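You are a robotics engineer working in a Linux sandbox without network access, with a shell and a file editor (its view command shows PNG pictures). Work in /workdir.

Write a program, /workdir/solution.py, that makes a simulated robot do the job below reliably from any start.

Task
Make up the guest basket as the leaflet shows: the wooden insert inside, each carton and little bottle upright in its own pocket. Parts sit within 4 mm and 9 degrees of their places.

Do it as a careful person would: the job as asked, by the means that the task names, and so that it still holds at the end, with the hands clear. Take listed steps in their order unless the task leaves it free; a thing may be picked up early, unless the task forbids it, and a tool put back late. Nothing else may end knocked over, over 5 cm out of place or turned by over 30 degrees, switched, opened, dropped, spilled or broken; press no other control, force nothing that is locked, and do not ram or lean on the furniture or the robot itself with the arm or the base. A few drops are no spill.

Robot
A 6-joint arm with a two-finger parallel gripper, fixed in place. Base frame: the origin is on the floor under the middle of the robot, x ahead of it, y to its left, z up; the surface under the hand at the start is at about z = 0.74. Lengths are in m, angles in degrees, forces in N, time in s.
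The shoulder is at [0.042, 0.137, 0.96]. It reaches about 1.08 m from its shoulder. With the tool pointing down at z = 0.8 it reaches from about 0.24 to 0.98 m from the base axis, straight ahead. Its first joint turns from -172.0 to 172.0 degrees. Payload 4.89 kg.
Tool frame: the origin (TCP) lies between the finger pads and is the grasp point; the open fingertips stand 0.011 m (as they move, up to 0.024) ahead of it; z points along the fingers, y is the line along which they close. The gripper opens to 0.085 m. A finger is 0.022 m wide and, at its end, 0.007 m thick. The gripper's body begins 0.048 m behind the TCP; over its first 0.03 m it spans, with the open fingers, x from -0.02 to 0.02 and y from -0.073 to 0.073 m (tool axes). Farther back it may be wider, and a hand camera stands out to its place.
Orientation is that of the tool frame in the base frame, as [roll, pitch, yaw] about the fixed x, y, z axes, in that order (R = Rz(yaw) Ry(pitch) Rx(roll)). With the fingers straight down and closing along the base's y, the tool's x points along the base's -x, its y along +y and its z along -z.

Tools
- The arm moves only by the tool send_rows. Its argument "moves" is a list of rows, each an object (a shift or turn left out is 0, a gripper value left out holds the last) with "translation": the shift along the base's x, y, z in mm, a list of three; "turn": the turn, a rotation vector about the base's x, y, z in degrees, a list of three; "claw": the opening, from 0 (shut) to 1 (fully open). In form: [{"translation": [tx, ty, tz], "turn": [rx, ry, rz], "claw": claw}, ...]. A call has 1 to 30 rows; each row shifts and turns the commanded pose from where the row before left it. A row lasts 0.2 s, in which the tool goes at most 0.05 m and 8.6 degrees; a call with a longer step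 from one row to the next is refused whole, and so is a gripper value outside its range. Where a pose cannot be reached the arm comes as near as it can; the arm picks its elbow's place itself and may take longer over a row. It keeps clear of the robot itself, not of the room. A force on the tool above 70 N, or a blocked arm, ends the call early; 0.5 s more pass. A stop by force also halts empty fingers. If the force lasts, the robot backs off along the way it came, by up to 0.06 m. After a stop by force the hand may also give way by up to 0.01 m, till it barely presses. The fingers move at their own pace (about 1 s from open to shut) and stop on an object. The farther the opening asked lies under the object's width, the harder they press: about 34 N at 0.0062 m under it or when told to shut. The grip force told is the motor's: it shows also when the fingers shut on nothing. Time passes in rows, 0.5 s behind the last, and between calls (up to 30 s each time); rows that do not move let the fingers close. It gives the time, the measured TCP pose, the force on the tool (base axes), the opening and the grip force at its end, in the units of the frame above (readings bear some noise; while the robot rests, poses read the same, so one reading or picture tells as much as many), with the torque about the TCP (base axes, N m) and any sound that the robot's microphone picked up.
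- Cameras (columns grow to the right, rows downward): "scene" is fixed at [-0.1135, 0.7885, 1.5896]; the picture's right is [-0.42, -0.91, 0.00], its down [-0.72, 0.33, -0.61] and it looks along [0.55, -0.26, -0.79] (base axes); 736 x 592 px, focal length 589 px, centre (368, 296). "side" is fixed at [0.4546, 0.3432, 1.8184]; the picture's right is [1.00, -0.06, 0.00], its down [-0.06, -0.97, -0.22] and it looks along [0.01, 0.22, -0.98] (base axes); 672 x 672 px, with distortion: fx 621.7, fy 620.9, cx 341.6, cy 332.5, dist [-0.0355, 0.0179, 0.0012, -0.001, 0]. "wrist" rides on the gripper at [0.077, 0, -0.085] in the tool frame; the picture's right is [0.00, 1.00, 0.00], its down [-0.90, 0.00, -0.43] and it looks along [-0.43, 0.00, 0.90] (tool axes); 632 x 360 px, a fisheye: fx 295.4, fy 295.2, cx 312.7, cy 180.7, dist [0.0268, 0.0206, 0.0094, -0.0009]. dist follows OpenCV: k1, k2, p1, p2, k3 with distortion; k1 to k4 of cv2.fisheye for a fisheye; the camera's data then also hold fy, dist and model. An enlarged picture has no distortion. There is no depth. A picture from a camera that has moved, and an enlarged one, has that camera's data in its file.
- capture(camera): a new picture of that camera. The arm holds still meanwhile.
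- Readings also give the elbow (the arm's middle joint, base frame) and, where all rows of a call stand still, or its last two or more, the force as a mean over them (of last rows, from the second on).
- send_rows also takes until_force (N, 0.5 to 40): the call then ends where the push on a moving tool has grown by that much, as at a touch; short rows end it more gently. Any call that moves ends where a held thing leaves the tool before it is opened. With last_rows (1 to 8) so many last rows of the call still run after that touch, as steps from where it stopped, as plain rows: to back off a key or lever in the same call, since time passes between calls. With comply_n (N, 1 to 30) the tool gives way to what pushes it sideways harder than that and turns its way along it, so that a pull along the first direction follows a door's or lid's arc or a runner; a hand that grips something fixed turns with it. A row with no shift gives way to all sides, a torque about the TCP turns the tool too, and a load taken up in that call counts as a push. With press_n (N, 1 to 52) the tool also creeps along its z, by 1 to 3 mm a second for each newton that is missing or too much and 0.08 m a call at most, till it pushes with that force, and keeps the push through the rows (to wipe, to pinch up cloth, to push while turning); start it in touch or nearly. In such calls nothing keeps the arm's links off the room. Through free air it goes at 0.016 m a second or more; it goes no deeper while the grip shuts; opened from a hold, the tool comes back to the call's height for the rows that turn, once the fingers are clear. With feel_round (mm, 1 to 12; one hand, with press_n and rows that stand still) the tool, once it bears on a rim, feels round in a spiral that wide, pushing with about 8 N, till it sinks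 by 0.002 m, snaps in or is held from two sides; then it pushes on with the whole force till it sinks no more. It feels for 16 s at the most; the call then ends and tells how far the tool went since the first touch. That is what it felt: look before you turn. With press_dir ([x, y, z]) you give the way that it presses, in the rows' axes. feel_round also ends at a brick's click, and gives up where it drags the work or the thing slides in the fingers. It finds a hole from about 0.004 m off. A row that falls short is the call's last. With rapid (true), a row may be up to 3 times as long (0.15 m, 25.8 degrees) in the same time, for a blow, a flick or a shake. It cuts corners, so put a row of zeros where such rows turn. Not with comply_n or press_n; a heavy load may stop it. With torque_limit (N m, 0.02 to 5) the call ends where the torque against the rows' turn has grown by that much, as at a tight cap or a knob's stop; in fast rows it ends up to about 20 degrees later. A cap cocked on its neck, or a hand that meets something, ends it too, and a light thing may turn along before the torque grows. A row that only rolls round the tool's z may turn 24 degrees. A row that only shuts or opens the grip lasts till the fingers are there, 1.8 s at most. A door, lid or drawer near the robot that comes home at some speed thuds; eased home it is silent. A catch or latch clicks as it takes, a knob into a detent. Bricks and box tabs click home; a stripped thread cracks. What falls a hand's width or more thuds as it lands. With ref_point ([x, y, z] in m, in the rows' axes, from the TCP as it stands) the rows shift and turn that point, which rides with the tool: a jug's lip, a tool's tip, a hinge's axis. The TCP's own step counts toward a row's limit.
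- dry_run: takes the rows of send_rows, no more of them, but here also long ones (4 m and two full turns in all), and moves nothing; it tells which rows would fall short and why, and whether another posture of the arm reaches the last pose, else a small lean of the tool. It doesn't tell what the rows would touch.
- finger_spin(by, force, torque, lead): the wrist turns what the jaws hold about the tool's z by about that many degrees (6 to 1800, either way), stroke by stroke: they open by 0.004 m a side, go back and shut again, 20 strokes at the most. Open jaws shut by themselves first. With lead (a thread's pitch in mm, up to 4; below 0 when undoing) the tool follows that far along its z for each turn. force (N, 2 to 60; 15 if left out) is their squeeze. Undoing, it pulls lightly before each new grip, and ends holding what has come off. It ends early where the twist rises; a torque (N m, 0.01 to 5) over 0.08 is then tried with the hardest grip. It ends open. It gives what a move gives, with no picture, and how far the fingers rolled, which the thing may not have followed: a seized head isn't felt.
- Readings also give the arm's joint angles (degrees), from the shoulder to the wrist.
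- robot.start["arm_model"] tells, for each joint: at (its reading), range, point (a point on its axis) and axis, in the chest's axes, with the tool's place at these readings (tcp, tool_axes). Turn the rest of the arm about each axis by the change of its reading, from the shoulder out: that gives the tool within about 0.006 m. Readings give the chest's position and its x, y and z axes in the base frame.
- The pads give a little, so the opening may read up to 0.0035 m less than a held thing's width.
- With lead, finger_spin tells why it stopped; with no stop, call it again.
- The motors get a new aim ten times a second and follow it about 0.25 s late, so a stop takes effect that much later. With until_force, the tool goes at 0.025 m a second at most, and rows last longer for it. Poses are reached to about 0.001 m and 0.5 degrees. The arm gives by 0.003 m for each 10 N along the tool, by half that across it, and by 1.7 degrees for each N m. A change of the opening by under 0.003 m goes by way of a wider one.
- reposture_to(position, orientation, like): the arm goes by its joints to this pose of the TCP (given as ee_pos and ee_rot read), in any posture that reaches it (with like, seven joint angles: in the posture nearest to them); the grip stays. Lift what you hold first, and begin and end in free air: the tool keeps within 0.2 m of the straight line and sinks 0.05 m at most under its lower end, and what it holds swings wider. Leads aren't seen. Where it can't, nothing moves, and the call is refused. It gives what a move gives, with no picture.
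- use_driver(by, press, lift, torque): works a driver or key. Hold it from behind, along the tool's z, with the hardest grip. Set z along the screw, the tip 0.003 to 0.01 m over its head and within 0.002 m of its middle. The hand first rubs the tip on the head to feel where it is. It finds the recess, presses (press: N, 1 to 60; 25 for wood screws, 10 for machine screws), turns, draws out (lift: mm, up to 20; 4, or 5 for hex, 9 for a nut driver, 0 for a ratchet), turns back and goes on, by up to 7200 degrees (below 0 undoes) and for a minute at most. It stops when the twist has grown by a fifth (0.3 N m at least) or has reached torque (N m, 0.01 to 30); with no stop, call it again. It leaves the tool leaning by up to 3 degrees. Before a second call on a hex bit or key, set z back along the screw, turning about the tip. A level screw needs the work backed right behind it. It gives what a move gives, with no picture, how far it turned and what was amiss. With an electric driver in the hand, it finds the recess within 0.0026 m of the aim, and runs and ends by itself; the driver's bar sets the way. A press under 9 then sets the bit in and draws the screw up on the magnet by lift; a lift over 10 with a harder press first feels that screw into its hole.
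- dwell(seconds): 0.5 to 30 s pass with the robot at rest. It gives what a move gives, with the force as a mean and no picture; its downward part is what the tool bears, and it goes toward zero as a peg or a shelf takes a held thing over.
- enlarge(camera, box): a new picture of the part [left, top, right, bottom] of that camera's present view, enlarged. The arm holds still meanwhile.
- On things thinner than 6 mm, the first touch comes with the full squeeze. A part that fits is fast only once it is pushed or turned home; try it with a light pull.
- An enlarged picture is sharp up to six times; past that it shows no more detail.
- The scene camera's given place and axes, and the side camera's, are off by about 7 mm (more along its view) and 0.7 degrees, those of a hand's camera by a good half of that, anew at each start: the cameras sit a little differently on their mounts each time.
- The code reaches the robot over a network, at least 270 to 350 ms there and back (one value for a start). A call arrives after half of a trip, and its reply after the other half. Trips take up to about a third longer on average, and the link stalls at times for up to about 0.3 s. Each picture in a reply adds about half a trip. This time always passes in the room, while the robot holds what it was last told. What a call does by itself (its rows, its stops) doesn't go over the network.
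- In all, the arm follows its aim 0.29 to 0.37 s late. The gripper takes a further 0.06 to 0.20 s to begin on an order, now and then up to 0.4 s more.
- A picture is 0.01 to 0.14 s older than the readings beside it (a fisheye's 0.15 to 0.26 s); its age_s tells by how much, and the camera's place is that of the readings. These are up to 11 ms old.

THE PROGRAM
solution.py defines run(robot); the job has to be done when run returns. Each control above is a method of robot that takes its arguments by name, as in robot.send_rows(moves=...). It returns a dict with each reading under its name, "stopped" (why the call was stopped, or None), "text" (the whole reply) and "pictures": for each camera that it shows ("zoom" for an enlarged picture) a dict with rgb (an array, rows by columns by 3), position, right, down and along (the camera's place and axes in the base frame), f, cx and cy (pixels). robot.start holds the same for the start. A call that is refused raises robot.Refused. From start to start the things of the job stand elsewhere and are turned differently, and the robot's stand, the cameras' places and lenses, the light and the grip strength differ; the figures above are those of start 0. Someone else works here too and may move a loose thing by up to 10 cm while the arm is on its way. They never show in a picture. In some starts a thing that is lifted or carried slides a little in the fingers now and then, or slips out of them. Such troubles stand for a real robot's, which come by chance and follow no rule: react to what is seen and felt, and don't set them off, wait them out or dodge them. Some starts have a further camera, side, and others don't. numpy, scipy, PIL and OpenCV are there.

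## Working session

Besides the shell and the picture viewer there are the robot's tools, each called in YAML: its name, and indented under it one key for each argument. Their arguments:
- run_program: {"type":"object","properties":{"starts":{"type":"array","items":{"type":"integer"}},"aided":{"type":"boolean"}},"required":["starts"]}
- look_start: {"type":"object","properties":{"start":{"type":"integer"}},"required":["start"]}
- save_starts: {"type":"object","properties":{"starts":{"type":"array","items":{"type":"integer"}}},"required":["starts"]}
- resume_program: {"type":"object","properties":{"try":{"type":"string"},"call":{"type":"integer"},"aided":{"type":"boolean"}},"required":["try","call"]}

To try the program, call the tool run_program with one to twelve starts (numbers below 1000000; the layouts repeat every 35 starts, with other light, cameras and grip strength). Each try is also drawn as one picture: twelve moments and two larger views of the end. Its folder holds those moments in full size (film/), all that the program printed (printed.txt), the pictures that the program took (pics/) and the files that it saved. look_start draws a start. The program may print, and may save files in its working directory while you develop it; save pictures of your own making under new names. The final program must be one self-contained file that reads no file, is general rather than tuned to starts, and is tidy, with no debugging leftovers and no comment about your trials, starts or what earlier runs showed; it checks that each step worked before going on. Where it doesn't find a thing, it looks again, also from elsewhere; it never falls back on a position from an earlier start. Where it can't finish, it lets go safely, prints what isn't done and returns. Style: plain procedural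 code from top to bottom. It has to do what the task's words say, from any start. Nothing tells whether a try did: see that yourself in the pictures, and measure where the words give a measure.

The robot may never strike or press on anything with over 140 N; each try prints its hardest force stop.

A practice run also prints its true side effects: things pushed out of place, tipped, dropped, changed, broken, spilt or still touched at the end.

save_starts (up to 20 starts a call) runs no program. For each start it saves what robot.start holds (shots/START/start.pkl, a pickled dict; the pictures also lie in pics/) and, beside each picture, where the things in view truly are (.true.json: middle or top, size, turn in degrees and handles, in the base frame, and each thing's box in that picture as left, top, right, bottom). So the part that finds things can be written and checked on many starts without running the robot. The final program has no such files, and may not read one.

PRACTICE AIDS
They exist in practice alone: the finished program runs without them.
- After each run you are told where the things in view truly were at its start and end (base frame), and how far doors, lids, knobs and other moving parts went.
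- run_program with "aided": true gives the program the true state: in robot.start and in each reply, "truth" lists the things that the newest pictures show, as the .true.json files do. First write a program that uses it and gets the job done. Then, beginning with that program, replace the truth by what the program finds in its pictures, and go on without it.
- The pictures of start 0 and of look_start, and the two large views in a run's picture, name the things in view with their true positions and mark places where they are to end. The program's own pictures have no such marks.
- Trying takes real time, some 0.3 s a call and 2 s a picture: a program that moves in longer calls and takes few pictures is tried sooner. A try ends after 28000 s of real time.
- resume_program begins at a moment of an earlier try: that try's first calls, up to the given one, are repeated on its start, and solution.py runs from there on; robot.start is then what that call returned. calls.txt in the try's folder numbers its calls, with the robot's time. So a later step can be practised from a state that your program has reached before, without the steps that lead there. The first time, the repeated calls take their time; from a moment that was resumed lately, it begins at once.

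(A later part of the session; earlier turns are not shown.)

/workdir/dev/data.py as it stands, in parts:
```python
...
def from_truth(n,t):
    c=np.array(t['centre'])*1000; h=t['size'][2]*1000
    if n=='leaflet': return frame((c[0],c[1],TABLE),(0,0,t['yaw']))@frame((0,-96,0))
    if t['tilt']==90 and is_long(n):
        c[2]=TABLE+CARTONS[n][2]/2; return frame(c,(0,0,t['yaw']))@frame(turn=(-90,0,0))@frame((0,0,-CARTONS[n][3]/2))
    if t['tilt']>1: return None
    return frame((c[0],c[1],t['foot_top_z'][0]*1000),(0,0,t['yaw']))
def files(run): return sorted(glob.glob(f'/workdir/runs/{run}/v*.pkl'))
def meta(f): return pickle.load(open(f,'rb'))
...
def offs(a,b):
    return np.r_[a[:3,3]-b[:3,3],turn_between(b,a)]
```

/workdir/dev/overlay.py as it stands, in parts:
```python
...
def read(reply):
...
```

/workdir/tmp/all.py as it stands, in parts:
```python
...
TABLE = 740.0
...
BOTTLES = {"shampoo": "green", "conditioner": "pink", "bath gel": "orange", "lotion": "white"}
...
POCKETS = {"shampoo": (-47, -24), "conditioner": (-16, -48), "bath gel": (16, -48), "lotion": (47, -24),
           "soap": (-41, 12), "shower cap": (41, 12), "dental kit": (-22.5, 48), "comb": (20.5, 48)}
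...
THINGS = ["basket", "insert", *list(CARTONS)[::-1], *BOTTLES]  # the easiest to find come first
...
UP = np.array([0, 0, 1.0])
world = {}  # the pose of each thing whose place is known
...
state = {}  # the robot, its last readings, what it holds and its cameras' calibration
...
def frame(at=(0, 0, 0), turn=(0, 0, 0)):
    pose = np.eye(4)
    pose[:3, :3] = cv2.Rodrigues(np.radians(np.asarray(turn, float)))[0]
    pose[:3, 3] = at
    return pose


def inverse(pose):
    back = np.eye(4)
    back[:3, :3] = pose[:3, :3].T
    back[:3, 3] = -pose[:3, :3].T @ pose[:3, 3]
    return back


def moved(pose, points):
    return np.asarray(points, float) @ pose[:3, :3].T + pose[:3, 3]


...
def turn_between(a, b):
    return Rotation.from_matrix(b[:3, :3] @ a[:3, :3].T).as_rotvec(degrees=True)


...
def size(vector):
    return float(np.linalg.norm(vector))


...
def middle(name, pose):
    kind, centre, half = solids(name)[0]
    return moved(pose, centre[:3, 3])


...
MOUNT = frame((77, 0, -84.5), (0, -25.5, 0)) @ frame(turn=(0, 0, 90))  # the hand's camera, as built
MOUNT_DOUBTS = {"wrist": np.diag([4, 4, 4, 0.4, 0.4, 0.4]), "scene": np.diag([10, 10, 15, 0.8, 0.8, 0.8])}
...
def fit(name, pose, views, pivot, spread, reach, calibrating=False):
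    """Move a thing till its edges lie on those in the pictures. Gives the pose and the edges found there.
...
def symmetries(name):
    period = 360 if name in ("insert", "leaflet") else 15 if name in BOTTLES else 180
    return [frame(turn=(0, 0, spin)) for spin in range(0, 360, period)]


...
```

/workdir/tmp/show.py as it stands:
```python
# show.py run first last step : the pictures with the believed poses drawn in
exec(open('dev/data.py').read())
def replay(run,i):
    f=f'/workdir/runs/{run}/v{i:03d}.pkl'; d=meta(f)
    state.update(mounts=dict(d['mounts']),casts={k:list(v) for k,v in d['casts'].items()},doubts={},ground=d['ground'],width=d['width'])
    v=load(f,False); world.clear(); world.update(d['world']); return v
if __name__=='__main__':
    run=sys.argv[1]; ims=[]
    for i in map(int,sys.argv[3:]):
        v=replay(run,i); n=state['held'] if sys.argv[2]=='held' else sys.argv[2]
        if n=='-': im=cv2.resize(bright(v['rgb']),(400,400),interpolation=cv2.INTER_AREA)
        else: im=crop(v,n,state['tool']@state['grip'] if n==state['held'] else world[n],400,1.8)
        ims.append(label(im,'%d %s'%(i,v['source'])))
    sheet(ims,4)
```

```bash
cd /workdir && grep -A62 "take dental kit True" runs/017_start0/log.txt | grep -v "notice_\|STOP" | head -48 | cut -c1-170; echo; sed -n '/take insert True/,/next conditioner/p' runs/017_start33/log.txt | grep -v STOP | head -42 | cut -c1-170
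```

```text
[374.1 190  47] take dental kit True opening 35.9
[374.1 190  47] lower dental kit 29.05 385.78 0
[381.2 193  47]    grip dental kit r 0.90 sh 0.66 of 4 (0.90) change 0.8mm 0.1deg err [-0.2 -0.1  0.3] tilt 0.4/0 <measure_held #86
[381.2 193  48]    observe insert r 0.06 sh 0.00 of 1 (0.06) change 0.0mm 0.0deg err [0.4 0.2 0. ] tilt 0.0/0 <measure_held #86
[381.2 193  48] lower dental kit 93.41 2.52 0
[388.3 197  48]    grip dental kit r 0.89 sh 0.66 of 4 (0.89) change 0.4mm 0.4deg err [-1.3  0.6  0.1] tilt 0.6/0 <measure_held #88
[388.3 197  48]    observe insert r 0.34 sh 0.09 of 1 (0.34) change 1.6mm 4.0deg err [-0.7  1.2  0. ] tilt 0.0/0 <measure_held #88
[388.3 197  48] lower dental kit 29.27 1.52 0
[393.6 199  48] down [-0.8  0.1 20.9]
[395.6 202  49]    grip dental kit r 0.90 sh 0.66 of 4 (0.90) change 0.6mm 0.8deg err [-0.9 -0.2 -0.1] tilt 0.5/0 <measure_held #90
[395.6 202  49]    observe insert r 0.28 sh 0.08 of 1 (0.28) change 1.3mm 5.5deg err [ 0.9 -1.1  0. ] tilt 0.0/0 <measure_held #90
[395.6 202  49] lower dental kit 49.05 1.41 1
[400.9 206  50]    grip dental kit r 0.88 sh 0.66 of 4 (0.88) change 0.6mm 0.7deg err [-0.8  0.1 -0.5] tilt 0.7/0 <measure_held #92
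[400.9 206  50]    observe insert r 0.32 sh 0.09 of 1 (0.32) change 0.4mm 4.1deg err [ 0.4 -0.3  0. ] tilt 0.0/0 <measure_held #92
[400.9 206  50] lower dental kit 29.64 1.26 1
[406.1 208  50] down [ 1.1 -0.7 22.1]
[408.1 211  50]    grip dental kit r 0.90 sh 0.66 of 4 (0.90) change 0.4mm 0.5deg err [-0.1 -0.3 -0.2] tilt 0.3/0 <measure_held #94
[419.1 216  55]    observe insert r 0.45 sh 0.89 of 1 (0.45) change 0.1mm 0.1deg err [0.5 0.1 0. ] tilt 0.0/0 <measure_held #97
[419.1 216  55] lower dental kit 285.94 173.25 2
[429.2 219  55]    grip dental kit r 0.90 sh 0.66 of 4 (0.90) change 0.1mm 0.0deg err [-0.5 -0.2 -0.3] tilt 0.2/0 <measure_held #99
[429.2 219  56]    observe insert r 0.06 sh 0.00 of 1 (0.06) change 0.0mm 0.0deg err [0.4 0.2 0. ] tilt 0.0/0 <measure_held #99
[429.2 219  56] lower dental kit 92.86 0.57 2
[436.3 223  56]    grip dental kit r 0.88 sh 0.66 of 4 (0.88) change 0.7mm 0.8deg err [-1.2  0.3  0.2] tilt 0.8/0 <measure_held #101
[436.3 223  56]    observe insert r 0.35 sh 0.10 of 1 (0.35) change 1.1mm 4.3deg err [-0.6  0.8  0. ] tilt 0.0/0 <measure_held #101
[436.3 223  57] lower dental kit 28.31 2.27 2
[442.9 226  57] down [ 0.5  0.9 22. ]
[445.0 229  57]    grip dental kit r 0.89 sh 0.66 of 4 (0.89) change 0.5mm 0.7deg err [-1.4  0.3 -0.1] tilt 0.3/0 <measure_held #103
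[445.0 229  57]    observe insert r 0.27 sh 0.07 of 1 (0.27) change 1.9mm 5.5deg err [ 1.1 -1.6  0. ] tilt 0.0/0 <measure_held #103
[445.0 229  57] lower dental kit 51.05 0.28 3
[450.5 233  58]    grip dental kit r 0.89 sh 0.66 of 4 (0.89) change 0.5mm 0.5deg err [-1.2  0.2  0.4] tilt 0.2/0 <measure_held #105
[450.5 233  58]    observe insert r 0.37 sh 0.09 of 1 (0.37) change 0.9mm 4.0deg err [-0.4  0.6  0. ] tilt 0.0/0 <measure_held #105
[450.5 233  58] lower dental kit 28.56 0.99 3
[455.9 235  58] down [ 0.5 -1.2 22.1]
[457.9 238  59]    grip dental kit r 0.90 sh 0.66 of 4 (0.90) change 0.7mm 0.8deg err [-0.6 -0.5  0.2] tilt 0.6/0 <measure_held #107
[457.9 238  59]    observe insert r 0.18 sh 0.07 of 1 (0.18) change 1.3mm 1.3deg err [ 1.1 -0.9  0. ] tilt 0.0/0 <measure_held #107
[457.9 238  59] lower dental kit 51.31 3.45 4
[463.5 242  59]    grip dental kit r 0.88 sh 0.66 of 4 (0.88) change 0.8mm 1.0deg err [-0.8  0.3  0.3] tilt 1.0/0 <measure_held #109
[463.5 242  60]    observe insert r 0.34 sh 0.09 of 1 (0.34) change 0.7mm 4.1deg err [-0.2  0.5  0. ] tilt 0.0/0 <measure_held #109
[463.5 242  60] lower dental kit 29.48 3.09 4
[470.1 245  60] down [ 1.4  1.3 22.1]
[472.0 248  60]    grip dental kit r 0.89 sh 0.66 of 4 (0.89) change 0.5mm 0.6deg err [-0.6 -0.3  0. ] tilt 0.6/1 <measure_held #111
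[472.0 248  61]    observe insert r 0.26 sh 0.05 of 1 (0.26) change 0.1mm 3.9deg err [0.5 0.1 0. ] tilt 0.0/0 <measure_held #111
[472.0 248  61] lower dental kit 50.16 1.5 5
[477.5 252  61]    grip dental kit r 0.90 sh 0.66 of 4 (0.90) change 0.1mm 0.2deg err [-1.2  0.2 -0.5] tilt 0.1/0 <measure_held #113
[477.5 252  61]    observe insert r 0.31 sh 0.09 of 1 (0.31) change 0.6mm 4.7deg err [-0.2  0.3  0. ] tilt 0.0/0 <measure_held #113
[477.5 252  61] lower dental kit 29.64 1.89 5
[484.2 254  61] down [-1.1 -0.4  0.1]
[489.8 259  62]    observe insert r 0.07 sh 0.00 of 1 (0.07) change 0.0mm 0.0deg err [-0.6  0.2  0. ] tilt 0.0/0 <let_go #115

[ 55.1  22  14] take insert True opening 18.7
[ 55.1  22  14] lower insert 24.92 439.93 0
[ 60.6  25  15]    grip insert r 0.63 sh 0.91 of 4 (0.63) change 1.9mm 0.4deg err [ 0.3  1.  -0.8] tilt 0.4/0 <measure_held #12
[ 60.6  25  15]    observe basket r 0.76 sh 0.53 of 1 (0.76) change 1.2mm 0.8deg err [0.8 0.6 0. ] tilt 0.0/0 <measure_held #12
[ 60.6  25  15] lower insert 97.17 1.38 0
[ 66.5  29  15]    grip insert r 0.62 sh 0.91 of 5 (0.62) change 0.1mm 0.3deg err [ 1.   1.1 -0.1] tilt 0.2/0 <measure_held #14
[ 66.5  29  16]    observe basket r 0.75 sh 0.46 of 1 (0.75) change 0.3mm 0.3deg err [0.5 0.6 0. ] tilt 0.0/0 <measure_held #14
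[ 66.5  29  16] lower insert 68.87 0.52 0
[ 74.4  31  16] down [ 0.7 -0.2 -0.8]
[ 80.2  36  16]    observe insert r 0.83 sh 0.89 of 1 (0.83) change 0.4mm 0.5deg err [0.7 0.2 0. ] tilt 0.0/0 <let_go #16
[ 80.2  36  16] next shampoo True 0
[ 80.2  36  16] plan shampoo home cost 0.5 tilt 0 w 23.6 36.6 at [ 0.   0.  61.2] back [ 0.  0. 30.]
[ 86.4  39  16]    observe shampoo r 0.81 sh 1.00 of 1 (0.81) change 0.3mm 0.0deg err [ 0.6 -1.1  0.5] tilt 0.0/0 <take #18
[ 91.7  42  17]    observe shampoo r 0.84 sh 1.00 of 1 (0.84) change 0.1mm 0.0deg err [ 0.5 -1.2  0.5] tilt 0.0/0 <take #20
[ 99.8  45  17] take shampoo True opening 23.6
[ 99.8  45  17] lower shampoo 20.65 186.98 0
[103.9  48  18]    grip shampoo r 0.80 sh 0.66 of 4 (0.80) change 1.4mm 0.8deg err [-0.2 -0.9  0.2] tilt 0.9/0 <measure_held #22
[103.9  48  18]    observe insert r 0.83 sh 0.76 of 1 (0.83) change 0.6mm 0.1deg err [ 0.4 -0.3  0. ] tilt 0.0/0 <measure_held #22
[103.9  48  18] lower shampoo 90.73 1.43 0
[110.8  52  18]    grip shampoo r 0.76 sh 0.66 of 4 (0.76) change 0.6mm 0.2deg err [-1.3 -0.   0.5] tilt 0.4/0 <measure_held #24
[110.8  52  19]    observe insert r 0.78 sh 0.63 of 1 (0.78) change 0.3mm 0.0deg err [ 0.4 -0.   0. ] tilt 0.0/0 <measure_held #24
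[110.8  52  19] lower shampoo 30.05 0.87 0
[116.2  54  19] down [-0.8  0.3 18.8]
[118.2  57  19]    grip shampoo r 0.76 sh 0.67 of 3 (0.76) change 1.7mm 0.4deg err [-0.1 -1.  -1.1] tilt 0.4/0 <measure_held #26
[118.2  57  19]    observe insert r 0.78 sh 0.72 of 1 (0.78) change 0.2mm 0.1deg err [0.5 0.1 0. ] tilt 0.0/0 <measure_held #26
[118.2  57  19] lower shampoo 46.4 0.6 1
[123.6  61  20]    grip shampoo r 0.70 sh 0.66 of 4 (0.70) change 0.9mm 0.0deg err [-1.1 -1.  -0.1] tilt 0.1/0 <measure_held #28
[123.6  61  20]    observe insert r 0.76 sh 0.66 of 1 (0.76) change 0.0mm 0.0deg err [0.5 0.1 0. ] tilt 0.0/0 <measure_held #28
[123.6  61  20] lower shampoo 29.36 1.63 1
[129.1  63  20] down [-1.2  0.  18.4]
[131.1  66  20]    grip shampoo r 0.78 sh 0.64 of 4 (0.74) change 1.1mm 1.6deg err [-1.1 -0.5  0.2] tilt 1.6/0 <measure_held #30
[131.1  66  21]    observe insert r 0.78 sh 0.72 of 1 (0.78) change 0.2mm 0.1deg err [0.3 0.3 0. ] tilt 0.0/0 <measure_held #30
[131.1  66  21] lower shampoo 47.75 1.61 2
[136.3  70  21]    grip shampoo r 0.77 sh 0.66 of 4 (0.77) change 1.2mm 1.4deg err [-0.9 -0.5 -1.3] tilt 1.7/2 <measure_held #32
[136.3  70  21]    observe insert r 0.76 sh 0.60 of 1 (0.76) change 0.1mm 0.0deg err [0.4 0.4 0. ] tilt 0.0/0 <measure_held #32
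[136.3  70  22] lower shampoo 28.23 1.7 2
[144.3  73  22] down [ 1.9 -0.9 -0.5]
[150.4  78  22]    observe insert r 0.86 sh 0.78 of 1 (0.86) change 1.4mm 0.2deg err [-0.3  0.3  0. ] tilt 0.0/0 <let_go #34
[150.4  78  22]    observe shampoo r 0.82 sh 0.72 of 1 (0.82) change 0.9mm 0.0deg err [-0.7 -0.6  0.5] tilt 0.0/0 <let_go #34
[150.4  78  22] next conditioner True 0
[284.8 150  42] take insert True opening 18.7
[284.8 150  42] lower insert 30.04 5.4 0
```

```bash
cd /workdir && head -30 runs/017_start33/log.txt | tail -12 | cut -c1-150; sed -n '/next conditioner/,/take insert True/p' runs/017_start33/log.txt | grep -v STOP | sed -n '1,16p;44,70p' | cut -c1-170
```

```text
[ 23.7  13  11]    observe shower cap r 0.89 sh 0.97 of 1 (0.89) change 0.1mm 0.0deg err [ 0.8  0.1 -0.1] tilt 0.0/0 <take_stock #6
[ 23.7  13  11]    observe soap r 0.88 sh 1.00 of 1 (0.88) change 0.1mm 0.0deg err [ 0.8  0.4 -0.1] tilt 0.0/0 <take_stock #6
[ 23.7  13  11]    observe shampoo r 0.84 sh 1.00 of 1 (0.84) change 0.1mm 0.0deg err [ 0.8 -0.9  0.5] tilt 0.0/0 <take_stock #6
[ 23.7  13  11]    observe conditioner r 0.85 sh 1.00 of 1 (0.85) change 0.0mm 0.0deg err [0.8 0.1 0.5] tilt 0.0/0 <take_stock #6
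[ 23.7  13  11]    observe bath gel r 0.78 sh 1.00 of 1 (0.78) change 0.0mm 0.0deg err [ 0.2 -1.2  0.5] tilt 0.0/0 <take_stock #6
[ 23.7  13  11]    observe lotion r 0.76 sh 1.00 of 1 (0.76) change 0.0mm 0.0deg err [ 0.4 -0.8  0.5] tilt 0.0/0 <take_stock #6
[ 23.7  13  11] next insert True 0
[ 23.7  13  13] plan insert home cost 2.9 tilt 30 w 19.0 32.0 at [ 6.7 15.8 68.3] back [ 0.  0. 30.]
[ 42.0  16  13]    observe insert r 0.67 sh 0.89 of 1 (0.67) change 2.5mm 0.1deg err [ 0.4 -0.9  0. ] tilt 0.0/0 <take #8
[ 47.2  19  14]    observe insert r 0.71 sh 0.98 of 1 (0.71) change 0.2mm 0.2deg err [ 0.3 -0.8  0. ] tilt 0.0/0 <take #10
[ 55.1  22  14] take insert True opening 18.7
[ 55.1  22  14] lower insert 24.92 439.93 0
[150.4  78  22] next conditioner True 0
[150.4  78  22] plan conditioner home cost 0.4 tilt 0 w 23.6 36.6 at [ 0.   0.  61.2] back [ 0.  0. 30.]
[155.2  81  22]    observe conditioner r 0.80 sh 1.00 of 1 (0.80) change 0.5mm 0.0deg err [ 0.6 -0.3  0.5] tilt 0.0/0 <take #36
[160.5  84  23]    observe conditioner r 0.80 sh 1.00 of 1 (0.80) change 0.5mm 0.0deg err [ 0.6 -0.8  0.5] tilt 0.0/0 <take #38
[168.5  87  23] take conditioner True opening 23.7
[168.5  87  23] lower conditioner 21.65 182.4 0
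[172.1  90  24]    grip conditioner r 0.81 sh 0.61 of 4 (0.81) change 4.5mm 1.8deg err [ 0.6 -3.2  3.5] tilt 1.9/0 <<<<< <measure_held #40
[172.1  90  24]    observe insert r 0.78 sh 0.80 of 1 (0.78) change 0.5mm 0.2deg err [0.2 0.1 0. ] tilt 0.0/0 <measure_held #40
[172.1  90  24] lower conditioner 98.05 2.15 0
[179.5  94  25]    grip conditioner r 0.63 sh 0.61 of 6 (0.63) change 0.4mm 0.7deg err [ 0.1 -3.1  3.3] tilt 0.7/2 <<<<< <measure_held #42
[179.5  94  25]    observe insert r 0.83 sh 0.68 of 1 (0.83) change 0.8mm 0.1deg err [ 0.6 -0.5  0. ] tilt 0.0/0 <measure_held #42
[179.5  94  25] lower conditioner 28.83 1.6 0
[185.1  96  25] down [-0.6  0.7 24. ]
[187.1  99  26]    grip conditioner r 0.71 sh 0.64 of 4 (0.71) change 3.3mm 0.5deg err [ 0.2 -2.   0.6] tilt 1.2/2 <measure_held #44
[187.1  99  26]    observe insert r 0.74 sh 0.73 of 1 (0.74) change 0.7mm 0.1deg err [ 0.6 -0.8  0. ] tilt 0.0/0 <measure_held #44
[187.1  99  26] lower conditioner 50.08 1.72 1
[266.3 141  40]    observe conditioner r 0.79 sh 1.00 of 1 (0.79) change 2.2mm 0.0deg err [ 0.8 -1.7  0.5] tilt 0.0/0 <let_go #60
[266.3 141  40] next insert True 1
[266.3 141  41] plan insert home cost 0.1 tilt 0 w 19.0 32.0 at [-0.  12.  70.4] back [ 0.  0. 30.]
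[270.9 144  41]    observe insert r 0.79 sh 0.99 of 1 (0.79) change 1.3mm 0.2deg err [ 0.1 -0.8  0. ] tilt 0.0/0 <take #62
[276.6 147  42]    observe insert r 0.76 sh 0.92 of 1 (0.76) change 0.4mm 0.2deg err [-0.  -1.3  0. ] tilt 0.0/0 <take #64
[284.8 150  42] !! MOVED shampoo [ 1.  0. 30.] tilt 0 hand at [57.5 -6.8 69.4]
[284.8 150  42] take insert True opening 18.7
[315.2 169  46] next conditioner True 1
[315.2 169  47] plan conditioner home cost 0.7 tilt 0 w 23.6 36.6 at [ 0.   0.  61.2] back [ 0.  0. 30.]
[322.2 172  47]    observe conditioner r 0.80 sh 1.00 of 1 (0.80) change 0.3mm 0.0deg err [ 0.5 -1.6  0.5] tilt 0.0/0 <take #75
[327.5 175  48]    observe conditioner r 0.81 sh 1.00 of 1 (0.81) change 0.3mm 0.0deg err [ 0.5 -1.8  0.5] tilt 0.0/0 <take #77
[335.4 178  48] take conditioner True opening 23.2
[335.4 178  48] lower conditioner 21.05 227.77 0
[339.2 181  49]    grip conditioner r 0.82 sh 0.58 of 4 (0.82) change 2.5mm 1.9deg err [-0.6 -2.4  2.8] tilt 1.6/0 <<<<< <measure_held #79
[339.2 181  49]    observe insert r 0.77 sh 0.78 of 1 (0.77) change 0.9mm 0.0deg err [0.6 0.2 0. ] tilt 0.0/0 <measure_held #79
[339.2 181  49] lower conditioner 94.33 45.14 0
[344.2 184  50]    grip conditioner r 0.79 sh 0.58 of 4 (0.79) change 2.2mm 0.9deg err [ 1.9 -2.5  4.5] tilt 0.6/2 <<<<< <measure_held #81
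[344.2 184  50]    observe insert r 0.88 sh 0.83 of 1 (0.88) change 0.4mm 0.0deg err [ 0.9 -0.   0. ] tilt 0.0/0 <measure_held #81
[344.2 184  51] lower conditioner 93.97 1.99 0
[351.6 188  51]    grip conditioner r 0.64 sh 0.60 of 6 (0.64) change 2.1mm 0.4deg err [ 1.8 -2.3  2.6] tilt 0.3/1 <<<<< <measure_held #83
[351.6 188  52]    observe insert r 0.77 sh 0.65 of 1 (0.77) change 0.8mm 0.2deg err [ 1.7 -0.5  0. ] tilt 0.0/0 <measure_held #83
[351.6 188  52] lower conditioner 27.05 2.27 0
[358.6 190  52] down [0.1 0.5 2.9]
[360.6 193  52]    grip conditioner r 0.63 sh 0.61 of 6 (0.63) change 0.8mm 0.2deg err [ 0.8 -1.7  2.6] tilt 0.3/1 <<<<< <measure_held #85
[360.6 193  53]    observe insert r 0.78 sh 0.69 of 1 (0.78) change 0.7mm 0.1deg err [ 1.  -0.8  0. ] tilt 0.0/0 <measure_held #85
[360.6 193  53] lower conditioner 32.09 1.24 1
[367.5 195  53] down [0.6 0.1 2.3]
```

```bash
cd /workdir && cat > tmp/cal3.py <<'E'
exec(open('tmp/show.py').read().split("if __name__")[0])
out={}
for run in sys.argv[1:]:
    F=files(run); M=[meta(f) for f in F]; used=dict(M[8]['mounts'])
    idx=[i for i,d in enumerate(M) if (d['tag'][0] in('survey',) or 'survey' in d['tag'] or 'take' in d['tag'] or i==0 or 'let_go' in d['tag'])][:60]
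    V={}
    for i in idx: V[i]=replay(run,i)
    state['mounts']=dict(used)
    for src in ('wrist','scene'):
      for reach in (3,1.5):
        state['doubts'][src]=MOUNT_DOUBTS[src]
        for n in THINGS:
            groups={}
            for i in idx:
                t=M[i]['truth'].get(n)
                if M[i]['source']==src and t and V[i]['d']['true'][n] is not None and n in M[max(i,8)]['world'] and not (n in POCKETS and t['foot_top_z'][0]>0.745): groups.setdefault(tuple(t['centre']),[]).append(i)
            for g in groups.values():
                p=V[g[0]]['d']['true'][n]; world.clear(); world.update(M[max(g[-1],8)]['world'])
                if n in world: p=min((p@s for s in symmetries(n)),key=lambda q:size(turn_between(q,world[n])))
                if n in BOTTLES: p=p.copy(); p[2,3]=TABLE
                world.clear()
                fit(n,p,[V[i] for i in g],frame(middle(n,p)),np.array([.35,.35,0,0,0,.35]),reach,True)
    w=state['mounts']['wrist']; e=inverse(w)@used['wrist']
    pts=[(0,0,0),(0,0,60),(0,0,160),(0,0,400)]
    errs=[moved(used['wrist']@inverse(w),p)-p for p in pts]
    s=used['scene']@inverse(state['mounts']['scene']); c=np.array(M[8]['world']['basket'][:3,3])
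    print(run,'true-nom',offs(inverse(MOUNT)@w,np.eye(4)).round(1),'used-true',offs(e,np.eye(4)).round(2),'| err at z0/60/160/400',*[x.round(1) for x in errs],'| scene',(moved(s,c)-c).round(1),(moved(s,c+200*UP)-c-200*UP).round(1))
    pickle.dump(state['mounts'],open(f'tmp/true_{run}.pkl','wb'))
E
export OMP_NUM_THREADS=1 OPENBLAS_NUM_THREADS=1; (timeout 550 python3 -u tmp/cal3.py 017_start{0,5,8,10,11,17} > tmp/o1.txt 2>&1 & timeout 550 python3 -u tmp/cal3.py 017_start{19,20,21,22,33,16} > tmp/o2.txt 2>&1; wait); cat tmp/o1.txt tmp/o2.txt | sed 's/  */ /g'
```

```text
017_start0 true-nom [ 0.8 -2.2 -5.5 0.1 0.2 -0.3] used-true [-0.4 -0.18 -0.34 -0.02 0.03 -0.02] | err at z0/60/160/400 [ 0.3 -0.3 -0.3] [ 0.2 -0.3 -0.3] [ 0.2 -0.3 -0.3] [ 0.1 -0.2 -0.3] | scene [ 0.8 -0.1 -0.4] [ 1.4 1.3 -0.5]
017_start5 true-nom [-1. -2.7 1.2 0.2 0.1 0.2] used-true [-0.07 -0.32 -0.7 -0.03 0.03 -0.03] | err at z0/60/160/400 [ 0.5 -0. -0.5] [ 0.5 0. -0.5] [ 0.4 0. -0.5] [ 0.3 0.1 -0.5] | scene [-0.1 0.3 0.2] [-0.9 -0.9 0.2]
017_start8 true-nom [-4.4 -1.2 -3. 0.2 -0.3 0.3] used-true [-0.56 -0.22 -0.28 -0.03 0.04 0.01] | err at z0/60/160/400 [ 0.3 -0.5 -0.2] [ 0.2 -0.4 -0.2] [ 0.2 -0.4 -0.2] [ 0.1 -0.2 -0.2] | scene [-1.4 -0.2 1.5] [-1.4 -0.4 1.5]
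017_start10 true-nom [ 1.7 -0.7 -6.9 0.1 0. 0.1] used-true [ 0.63 0.48 0.43 0.08 -0.07 -0.04] | err at z0/60/160/400 [-0.5 0.5 0.3] [-0.4 0.4 0.3] [-0.3 0.3 0.3] [ 0.1 -0. 0.3] | scene [ 1.5 -1.4 -2. ] [ 1.5 -0.1 -2. ]
017_start11 true-nom [-3.8 -0.2 -6.9 0. 0.3 -0.1] used-true [-0.7 -0.38 -0.26 -0.04 0.04 0.01] | err at z0/60/160/400 [ 0.4 -0.6 -0.1] [ 0.3 -0.6 -0.1] [ 0.3 -0.5 -0.1] [ 0.1 -0.3 -0.1] | scene [ 0.5 0.7 -0.3] [ 1.2 0.8 -0.3]
017_start17 true-nom [-0.1 1.7 6.5 0.2 -0. -0.3] used-true [-0.08 -0.11 0.25 0.01 -0.01 0.02] | err at z0/60/160/400 [ 0. -0.1 0.3] [ 0. -0.1 0.3] [ 0. -0.1 0.3] [ 0.1 -0.1 0.3] | scene [-0.9 -0.1 1. ] [-1.2 -0.5 1. ]
017_start19 true-nom [-0.7 -0.1 -0.6 0.1 -0. 0.1] used-true [-0.26 -0.26 -0.37 -0.04 0.01 0.03] | err at z0/60/160/400 [ 0.3 -0.3 -0.3] [ 0.3 -0.3 -0.3] [ 0.2 -0.2 -0.3] [ 0.1 -0.1 -0.3] | scene [-1.4 0.3 1.8] [-1.3 1.2 1.8]
017_start20 true-nom [ 3.1 0.1 -8.8 0.3 0.2 -0.1] used-true [-0.13 0.32 0.19 -0. 0.02 -0.03] | err at z0/60/160/400 [-0.4 -0.1 0. ] [-0.4 -0.1 0. ] [-0.4 -0. 0. ] [-0.4 -0. 0. ] | scene [-0.4 1.2 -0.6] [ 0.1 1.8 -0.6]
017_start21 true-nom [ 3.9 0.7 -2.4 0.2 0.1 0. ] used-true [-0.23 -0.58 -0.14 -0.04 0.03 -0.03] | err at z0/60/160/400 [ 0.5 -0.1 0.1] [ 0.5 -0.1 0.1] [ 0.4 -0.1 0.1] [ 0.3 -0. 0.1] | scene [-1.2 0. 1.1] [-0.8 0.8 1.1]
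017_start22 true-nom [ 1.6 2.7 -2.2 -0.1 0.3 -0.4] used-true [-0.72 -0.57 -0.24 -0.06 0.08 -0.02] | err at z0/60/160/400 [ 0.5 -0.6 -0. ] [ 0.5 -0.5 -0. ] [ 0.4 -0.4 -0.1] [ 0.1 -0.1 -0.1] | scene [-1.1 1.6 1.3] [-1.4 1.1 1.3]
017_start33 true-nom [ 2.8 -0.1 -0.7 0.1 -0.4 0.1] used-true [-1.01 -1.45 -0.28 -0.13 0.08 0. ] | err at z0/60/160/400 [ 1.2 -0.9 0.2] [ 1.1 -0.8 0.2] [ 0.9 -0.7 0.2] [ 0.3 -0.4 0.2] | scene [ 0.7 -1.7 2.5] [-0.1 -1.4 2.5]
017_start16 true-nom [-1.8 0.5 -3. -0. -0.3 -0.1] used-true [-0.38 -0.48 -0.19 -0.04 0.02 0.03] | err at z0/60/160/400 [ 0.5 -0.4 -0. ] [ 0.4 -0.3 -0. ] [ 0.3 -0.3 -0. ] [ 0.2 -0.2 -0. ] | scene [-0.7 -0.1 1. ] [-0.7 0.4 1. ]
```

```bash
cd /workdir && ls && cat build.sh && wc -l src/* && cat src/a_model.py src/b_motion.py
```

```text
build.sh
dev
old
pics
runs
shots
solution.py
src
start0
tmp
#!/bin/bash
# build.sh dev|final
cd /workdir
cat src/{a_model,b_motion,c_camera,c2_looks,c3_fit,c4_find,d_plan,f_task}.py > tmp/all.py
if [ "$1" = dev ]; then cat tmp/all.py dev/overlay.py > solution.py; else grep -v '^ *note(' tmp/all.py > solution.py; fi
python3 -m pyflakes solution.py 2>/dev/null; python3 -c "import ast;ast.parse(open('solution.py').read())"; wc solution.py
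  302 src/a_model.py
  131 src/b_motion.py
  135 src/c2_looks.py
  101 src/c3_fit.py
  310 src/c4_find.py
  121 src/c_camera.py
  214 src/d_plan.py
  298 src/f_task.py
 1612 total
"""Make up the guest basket: the insert, then the bottles, the small cartons and the long cartons.

Lengths are in mm and angles in degrees. A pose is a 4 x 4 matrix in the base frame. Each thing has
its origin in the middle of its foot, z up along it and x along its width.
"""
from functools import lru_cache
from itertools import permutations, product

import cv2
import numpy as np
from scipy.spatial.transform import Rotation

TABLE = 740.0
CARRY = TABLE + 102.0  # nothing that stands on the table reaches this high, the leaflet aside

BOTTLES = {"shampoo": "green", "conditioner": "pink", "bath gel": "orange", "lotion": "white"}
CARTONS = {"soap": ("cream", 53.7, 17.8, 51.8), "shower cap": ("blue", 53.7, 17.8, 71.8),
           "dental kit": ("teal", 35.7, 16.8, 191.7), "comb": ("red", 30.7, 15.8, 191.7)}
POCKETS = {"shampoo": (-47, -24), "conditioner": (-16, -48), "bath gel": (16, -48), "lotion": (47, -24),
           "soap": (-41, 12), "shower cap": (41, 12), "dental kit": (-22.5, 48), "comb": (20.5, 48)}
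STEPS = [["insert"], ["shampoo", "conditioner", "bath gel", "lotion"], ["soap", "shower cap"],
         ["dental kit", "comb"]]
THINGS = ["basket", "insert", *list(CARTONS)[::-1], *BOTTLES]  # the easiest to find come first
BAND = 9.7  # height of a carton's coloured end
INSERT_TOP, POCKET_FLOOR, BASKET_FLOOR = 26.0, 4.0, 5.0
LEAFLET_SLOPE = 60.0
UP = np.array([0, 0, 1.0])

world = {}  # the pose of each thing whose place is known
lost = {}  # where each missing thing was last
state = {}  # the robot, its last readings, what it holds and its cameras' calibration


# ---------------------------------------------------------------- poses

def frame(at=(0, 0, 0), turn=(0, 0, 0)):
    pose = np.eye(4)
    pose[:3, :3] = cv2.Rodrigues(np.radians(np.asarray(turn, float)))[0]
    pose[:3, 3] = at
    return pose


def inverse(pose):
    back = np.eye(4)
    back[:3, :3] = pose[:3, :3].T
    back[:3, 3] = -pose[:3, :3].T @ pose[:3, 3]
    return back


def moved(pose, points):
    return np.asarray(points, float) @ pose[:3, :3].T + pose[:3, 3]


def shifted(pose, by):
    pose = pose.copy()
    pose[:3, 3] += by
    return pose


def raised(pose, by):
    return shifted(pose, (0, 0, by))


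def turn_between(a, b):
    return Rotation.from_matrix(b[:3, :3] @ a[:3, :3].T).as_rotvec(degrees=True)


def between(a, b, part):
    pose = frame(turn=turn_between(a, b) * part) @ a
    pose[:3, 3] = a[:3, 3] + (b[:3, 3] - a[:3, 3]) * part
    return pose


def size(vector):
    return float(np.linalg.norm(vector))


def unit(vectors):
    return vectors / (np.linalg.norm(vectors, axis=-1, keepdims=True) + 1e-12)


def wrapped(angle, period=360.0):
    return (angle + period / 2) % period - period / 2


def heading(vector):
    return float(np.degrees(np.arctan2(vector[1], vector[0])))


def lean(a, b=np.eye(4)):
    """The angle between the z axes of two poses."""
    return float(np.degrees(np.arccos(np.clip(a[:3, 2] @ b[:3, 2], -1, 1))))


# ---------------------------------------------------------------- the arm

AXIS = np.array([60.0, 0.0, 960.0])
UPPER_ARM, FOREARM, OFFSET, WRIST, HAND = 425.0, 392.0, 134.0, 100.0, 242.0
LOWEST = np.array([-165, -90, 13, -60, 15, -170])
HIGHEST = np.array([165, 108, 150, 265, 165, 170])
DOWN = frame(turn=(0, 180, 0))


def joints(tool):
    """The six joint angles for a pose of the tool, with the elbow up; None if it is out of range."""
    z = tool[:3, 2]
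    wrist = tool[:3, 3] - HAND * z - AXIS
    span = np.hypot(wrist[0], wrist[1])
    if span < 2 * OFFSET:
        return None
    swing = np.arctan2(wrist[1], wrist[0]) - np.arcsin(OFFSET / span)
    out = np.array([np.cos(swing), np.sin(swing), 0])
    pitch = np.arctan2(-z @ out, -z[2])
    a, b = wrist @ out - WRIST * np.cos(pitch), wrist[2] + WRIST * np.sin(pitch)
    cosine = (a * a + b * b - UPPER_ARM ** 2 - FOREARM ** 2) / (2 * UPPER_ARM * FOREARM)
    if abs(cosine) > 1:
        return None
    elbow = np.arccos(cosine)
    shoulder = np.arctan2(a, b) - np.arctan2(FOREARM * np.sin(elbow), UPPER_ARM + FOREARM * cosine)
    back = np.array([0, 0, np.sin(pitch)]) - out * np.cos(pitch)
    roll = np.arctan2(-back @ tool[:3, 1], back @ tool[:3, 0])
    side = np.arccos(np.clip(z[1] * out[0] - z[0] * out[1], -1, 1))
    return np.degrees([swing, shoulder, elbow, shoulder + elbow - pitch, side, roll])


def reachable(tool, slack=0.0):
    angles = joints(tool)
    return angles is not None and (angles > LOWEST - slack).all() and (angles < HIGHEST + slack).all()


def arm_frames(angles):
    """The poses of the elbow, the two wrist housings and the tool."""
    elbow = frame(AXIS, (0, 0, angles[0])) @ frame(turn=(0, angles[1], 0)) @ frame((0, 0, UPPER_ARM))
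    first = elbow @ frame(turn=(0, angles[2], 0)) @ frame((0, 0, FOREARM), (0, -angles[3], 0))
    second = first @ frame((0, OFFSET, 0), (90 - angles[4], 0, 0))
    return elbow, first, second, second @ frame((WRIST, 0, -HAND)) @ DOWN @ frame(turn=(0, 0, angles[5]))


# ---------------------------------------------------------------- shapes

def is_long(name):
    return name in CARTONS and CARTONS[name][3] > 100


def block(x, y, z, kind="box"):
    ends = np.array([x, y, z], float)
    return kind, frame(ends.mean(axis=1)), np.abs(ends[:, 1] - ends[:, 0]) / 2


def rod(radius, z, y=0.0):
    return block((-radius, radius), (y - radius, y + radius), z, "rod")


@lru_cache(None)
def solids(name):
    """The room that a thing takes up."""
    if name in BOTTLES:
        return [rod(12.1, (0, 55))]
    if name in CARTONS:
        _, width, depth, height = CARTONS[name]
        return [block((-width / 2, width / 2), (-depth / 2, depth / 2), (0, height))]
    if name == "insert":
        return [rod(79, (0, INSERT_TOP)), rod(9.5, (INSERT_TOP, 66), 12)]
    if name == "basket":
        handles = [("rod", frame((107.2 * s, 4.5 * s, 82), (0, 0, -8.2)) @ frame(turn=(90, 0, 0)), np.array([7, 7, 36.9]))
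                   for s in (-1, 1)]
        return [("bowl", frame(), np.array([[0, 0], [86, 0], [96, 25], [104.5, 58]]))] + handles
    board = frame(turn=(LEAFLET_SLOPE, 0, 0)) @ frame((0, 152, -2))
    stand = [block((-210, 210), (y, 193), (0, y * 1.7)) for y in (40, 80, 120)]
    return [("box", board, np.array([210.0, 152, 3]))] + stand


@lru_cache(None)
def obstacles(name):
    """A thing's solids; the basket's handles count with their posts and the room between those."""
    if name != "basket":
        return solids(name)
    handles = [("box", frame((107 * s, 4.5 * s, 71), (0, 0, -8)), np.array([8.0, 45, 18])) for s in (-1, 1)]
    return solids(name)[:1] + handles


def fingertip(opening):
    """How far the fingertips stand ahead of the TCP."""
    return float(np.sqrt(57.0 ** 2 - (opening / 2 - 5.5) ** 2) - 32.5)


def hand_solids(opening, tip):
    """The fingers first, then the rest of the hand, in the tool frame."""
    half = opening / 2
    parts = []
    for x, y, z in [((-11, 11), (half, half + 7), (tip - 38, tip)),
                    ((-7.5, 7.5), (half + 7, half + 13.5), (tip - 42, tip - 6)),
                    ((-16, 16), (half, half + 33), (tip - 58, tip - 41)),
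                    ((-18, 18), (min(half, 10), half / 2 + 52), (-65, tip - 58)),
                    ((-15, 15), (30, half / 5 + 66), (-97, -65))]:
        parts += [block(x, y, z), block(x, (-y[0], -y[1]), z)]
    return parts + [block((-20, 20), (-40, 40), (-105, -48)), rod(39, (-215, -100)),
                    block((-56, -30), (-17, 17), (-124, -81)), block((38, 70), (-10, 10), (-128, -100)),
                    ("box", frame((83, 0, -97), (0, -25.5, 0)), np.array([13.0, 14, 13]))]


def distance(solid, points):
    """How far points lie outside a solid, given in the solid's thing's frame."""
    kind, pose, half = solid
    local = (points - pose[:3, 3]) @ pose[:3, :3]
    if kind == "bowl":
        section = np.stack([np.hypot(local[:, 0], local[:, 1]), local[:, 2]], axis=1)
        gaps = []
        for a, b in zip(half, half[1:]):
            along = np.clip((section - a) @ (b - a) / ((b - a) @ (b - a)), 0, 1)
            gaps.append(np.linalg.norm(section - a - along[:, None] * (b - a), axis=1))
        return np.min(gaps, axis=0) - BASKET_FLOOR
    over = np.abs(local) - half
    if kind == "rod":
        over = np.stack([np.hypot(local[:, 0], local[:, 1]) - half[0], over[:, 2]], axis=1)
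    return np.linalg.norm(np.maximum(over, 0), axis=1) + np.minimum(over.max(axis=1), 0)


def depth_outside(name, pose, points):
    local = moved(inverse(pose), points)
    return np.min([distance(solid, local) for solid in solids(name)], axis=0)


def skin(solid, spacing):
    """Points on the surface of a box or rod, with their normals."""
    kind, pose, half = solid
    grids = [np.linspace(-h, h, int(2 * h / spacing) + 2) for h in half]
    points, normals = [], []
    for axis in range(3) if kind == "box" else [2]:
        for sign in (-1, 1):
            face = np.stack(np.meshgrid(*[[sign * half[axis]] if k == axis else grids[k] for k in range(3)]), -1)
            face = face.reshape(-1, 3)
            if kind == "rod":
                face = face[np.hypot(face[:, 0], face[:, 1]) < half[0]]
            points.append(face)
            normals.append(np.tile(np.eye(3)[axis] * sign, (len(face), 1)))
    if kind == "rod":
        ring = circle(int(2 * np.pi * half[0] / spacing) + 4)
        points += [ring * half[0] + (0, 0, z) for z in grids[2]]
        normals += [ring] * len(grids[2])
    return moved(pose, np.vstack(points)), np.vstack(normals) @ pose[:3, :3].T


def circle(count):
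    angles = (np.arange(count) + 0.5) * 2 * np.pi / count
    return np.stack([np.cos(angles), np.sin(angles), 0 * angles], axis=1)


@lru_cache(None)
def hull(name):
    return np.vstack([skin(solid, 9 if name == "insert" else 6)[0] for solid in solids(name)])


@lru_cache(None)
def hand_hull(opening, width):
    """Points on the hand as it closes from the opening to the width, each with a margin of its own."""
    points, margins = [], []
    for index, solid in enumerate(hand_solids(opening, fingertip(width))):
        points.append(skin(solid, 5 if index < 4 else 13)[0])
        margins.append(np.full(len(points[-1]), 0.0 if index < 4 else 2.0 if index < 6 else 5.0))
    return np.vstack(points), np.concatenate(margins)


def middle(name, pose):
    kind, centre, half = solids(name)[0]
    return moved(pose, centre[:3, 3])


@lru_cache(None)
def extent(name):
    """The radius of a ball round a thing's middle that holds it."""
    kind, centre, half = solids(name)[0]
    return {"basket": 150.0, "insert": 82.0, "leaflet": 290.0}.get(name, size(half[1:] if kind == "rod" else half))


def gap_to(name, pose, points, margins=0.0):
    """The least distance of points, less their margins, to a thing; 20 if it is more."""
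    away = points - middle(name, pose)
    near = np.einsum("ij,ij->i", away, away) < (extent(name) + 20 + margins) ** 2
    if not near.any():
        return 20.0
    local = moved(inverse(pose), points[near])
    margins = np.broadcast_to(margins, len(points))[near]
    return min([20.0] + [float((distance(solid, local) - margins).min()) for solid in obstacles(name)])


def gap(points, margins=0.0, skip=()):
    return min([20.0] + [gap_to(name, pose, points, margins) for name, pose in world.items() if name not in skip])


def arm_points(tool):
    """Points along the middle of the arm."""
    elbow, first, second, _ = arm_frames(joints(tool))
    return np.vstack([moved(first, [(0, y, 0) for y in (-25, 25, 75)]),
                      moved(second, [(x, 0, 0) for x in (-25, 25, 60)] + [(WRIST, 0, z) for z in (-25, 25)]),
                      np.linspace(first[:3, 3], elbow[:3, 3], 8)[1:]])


def robot_points(tool, opening, width):
    """Points on the hand and the arm, with their margins."""
    (points, margins), links = hand_hull(round(opening), round(width)), arm_points(tool)
    return np.vstack([moved(tool, points), links]), np.concatenate([margins, np.full(len(links), 60.0)])


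# ---------------------------------------------------------------- moving

def read(reply):
    """Take in the readings, and notice if the held thing is gone. Gives the reason if the arm was stopped."""
    state["tool"] = frame(np.array(reply["ee_pos"]) * 1000,
                          Rotation.from_euler("xyz", reply["ee_rot"], degrees=True).as_rotvec(degrees=True))
    state["opening"] = reply["opening"] * 1000
    if state["held"] and (state["opening"] < 8 or "left the tool" in (reply["stopped"] or "")):
        lost[state["held"]] = middle(state["held"], state["tool"] @ state["grip"])
        state["held"] = None
    return reply["stopped"]


def send(rows, **options):
    try:
        return read(state["robot"].send_rows(moves=rows, **options))
    except state["robot"].Refused as refusal:
        return str(refusal) or "refused"


def paced(leg, step):
    """Poses along a leg, one for each row, easing in and out."""
    efforts = [max(size(b[:3, 3] - a[:3, 3]) / step, size(turn_between(a, b)) / min(7.5, step / 2))
               for a, b in zip(leg, leg[1:])]
    marks = np.concatenate([[0], np.cumsum(efforts)]) + np.arange(len(leg)) * 1e-9
    count = 1
    while True:
        speeds = np.minimum(1, 0.4 * np.minimum(np.arange(count) + 1, count - np.arange(count)))
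        if speeds.sum() >= marks[-1]:
            break
        count += 1
    spots = np.interp(np.cumsum(speeds) / speeds.sum() * marks[-1], marks, np.arange(len(leg)))
    return [between(leg[min(int(s), len(leg) - 2)], leg[min(int(s), len(leg) - 2) + 1],
                    s - min(int(s), len(leg) - 2)) for s in spots]


def follow(legs, step=44.0, opening=None, **options):
    """Go along the legs, each a list of poses. True if the arm was not stopped."""
    poses = [state["aim"]]
    for leg in legs:
        poses += paced([poses[-1]] + list(leg), step)
    rows = [{"translation": (b[:3, 3] - a[:3, 3]).tolist(), "turn": turn_between(a, b).tolist()}
            for a, b in zip(poses, poses[1:])]
    if opening is not None:
        rows[0]["claw"] = min(1.0, opening / 85)
    if not options:
        rows.append({"translation": [0, 0, 0]})
    free = not any(send(rows[first:first + 30], **options) for first in range(0, len(rows), 30))
    # Rows count from the arm's aim. The readings scatter round that, so they correct it only in part.
    arrived = free and size((state["tool"] - poses[-1])[:3, 3]) < 3 and size(turn_between(state["tool"], poses[-1])) < 2
    state["arrivals"] = min(state["arrivals"] + 1, 5) if arrived else 1
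    state["aim"] = between(poses[-1], state["tool"], 1 / state["arrivals"])
    return free


def feel(target, force, step=5.0):
    """Go straight to a pose, stopping at a touch. True if nothing was touched."""
    return follow([[target]], step=step, until_force=force)


def withdraw(by):
    follow([[shifted(state["aim"], by)]], step=16)


def set_fingers(opening):
    send([{"claw": min(1.0, opening / 85)}])


def moving_points(tool):
    """Points on the robot and on what it holds."""
    points, margins = robot_points(tool, state["opening"], state["opening"])
    if not state["held"]:
        return points, margins
    load = moved(tool @ state["grip"], hull(state["held"]))
    return np.vstack([points, load]), np.concatenate([margins, np.zeros(len(load))])


def underside(tool):
    points, margins = moving_points(tool)
    return float((points[:, 2] - margins).min())


def crossing(corners, ends):
    """The poses from corner to corner, each a set of joint angles, at carrying height; None if they aren't clear.

    The ends come with the room that there is at each, since the way can't be much roomier next to them.
    """
    steps = np.vstack([corners[0]] + [np.linspace(a, b, int(np.abs((b - a) / (1.6, 2, 2, 4, 4, 5)).max()) + 2)[1:]
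                                      for a, b in zip(corners, corners[1:])])
    way = [arm_frames(angles)[3] for angles in steps]
    for index in sorted(range(len(way)), key=lambda index: index % 5):
        if not reachable(way[index], slack=4):
            return None
        pose = way[index] = raised(way[index], max(0, CARRY - underside(way[index])))
        needed = min([10] + [room - 0.5 + size((pose - end)[:2, 3]) / 6 + size(turn_between(pose, end)) / 4
                             for end, room in ends])
        if not reachable(pose, slack=4) or gap(*moving_points(pose)) < needed:
            return None
    return way


def route(target):
    """Up, across and down to a pose, as directly as is clear; None if no such way is found."""
    ends, lifts = [], []
    for end in (state["tool"], target):
        if joints(end) is None:
            return None
        rises = {max(0, CARRY + lift - underside(end)) for lift in (0, 30, 65, 115, 170, 230, 300)}
        lifts.append([joints(raised(end, rise)) for rise in rises if reachable(raised(end, rise), slack=4)])
        ends.append((end, gap(*moving_points(end))))
    direct, random = list(product(*lifts)), np.random.default_rng(0)
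    bent = [(a, (a + b) / 2 + random.normal(size=6) * (15, 15, 15, 20, 20, 40), b) for a, b in (direct * 200)[:200]]
    first, last = joints(state["tool"]), joints(target)
    for ways in (direct, bent):
        for corners in sorted(ways, key=lambda way: np.linalg.norm(np.diff([first, *way, last], axis=0), axis=1).sum()):
            way = crossing(corners, ends)
            if way:
                return [way[:1], way[1:], [target]]
    return None


def travel(target, opening=None):
    """Go to a pose over everything on the table. True if the tool got there."""
    legs = route(target)
    if legs is None:
        return False
    ends = [state["tool"]] + [leg[-1] for leg in legs]
    legs = [leg for leg, a, b in zip(legs, ends, ends[1:]) if len(leg) > 1 or size(b[:3, 3] - a[:3, 3]) > 0.5]
    return follow(legs, 36 if state["held"] else 44, opening) and size((state["tool"] - target)[:3, 3]) < 10
```

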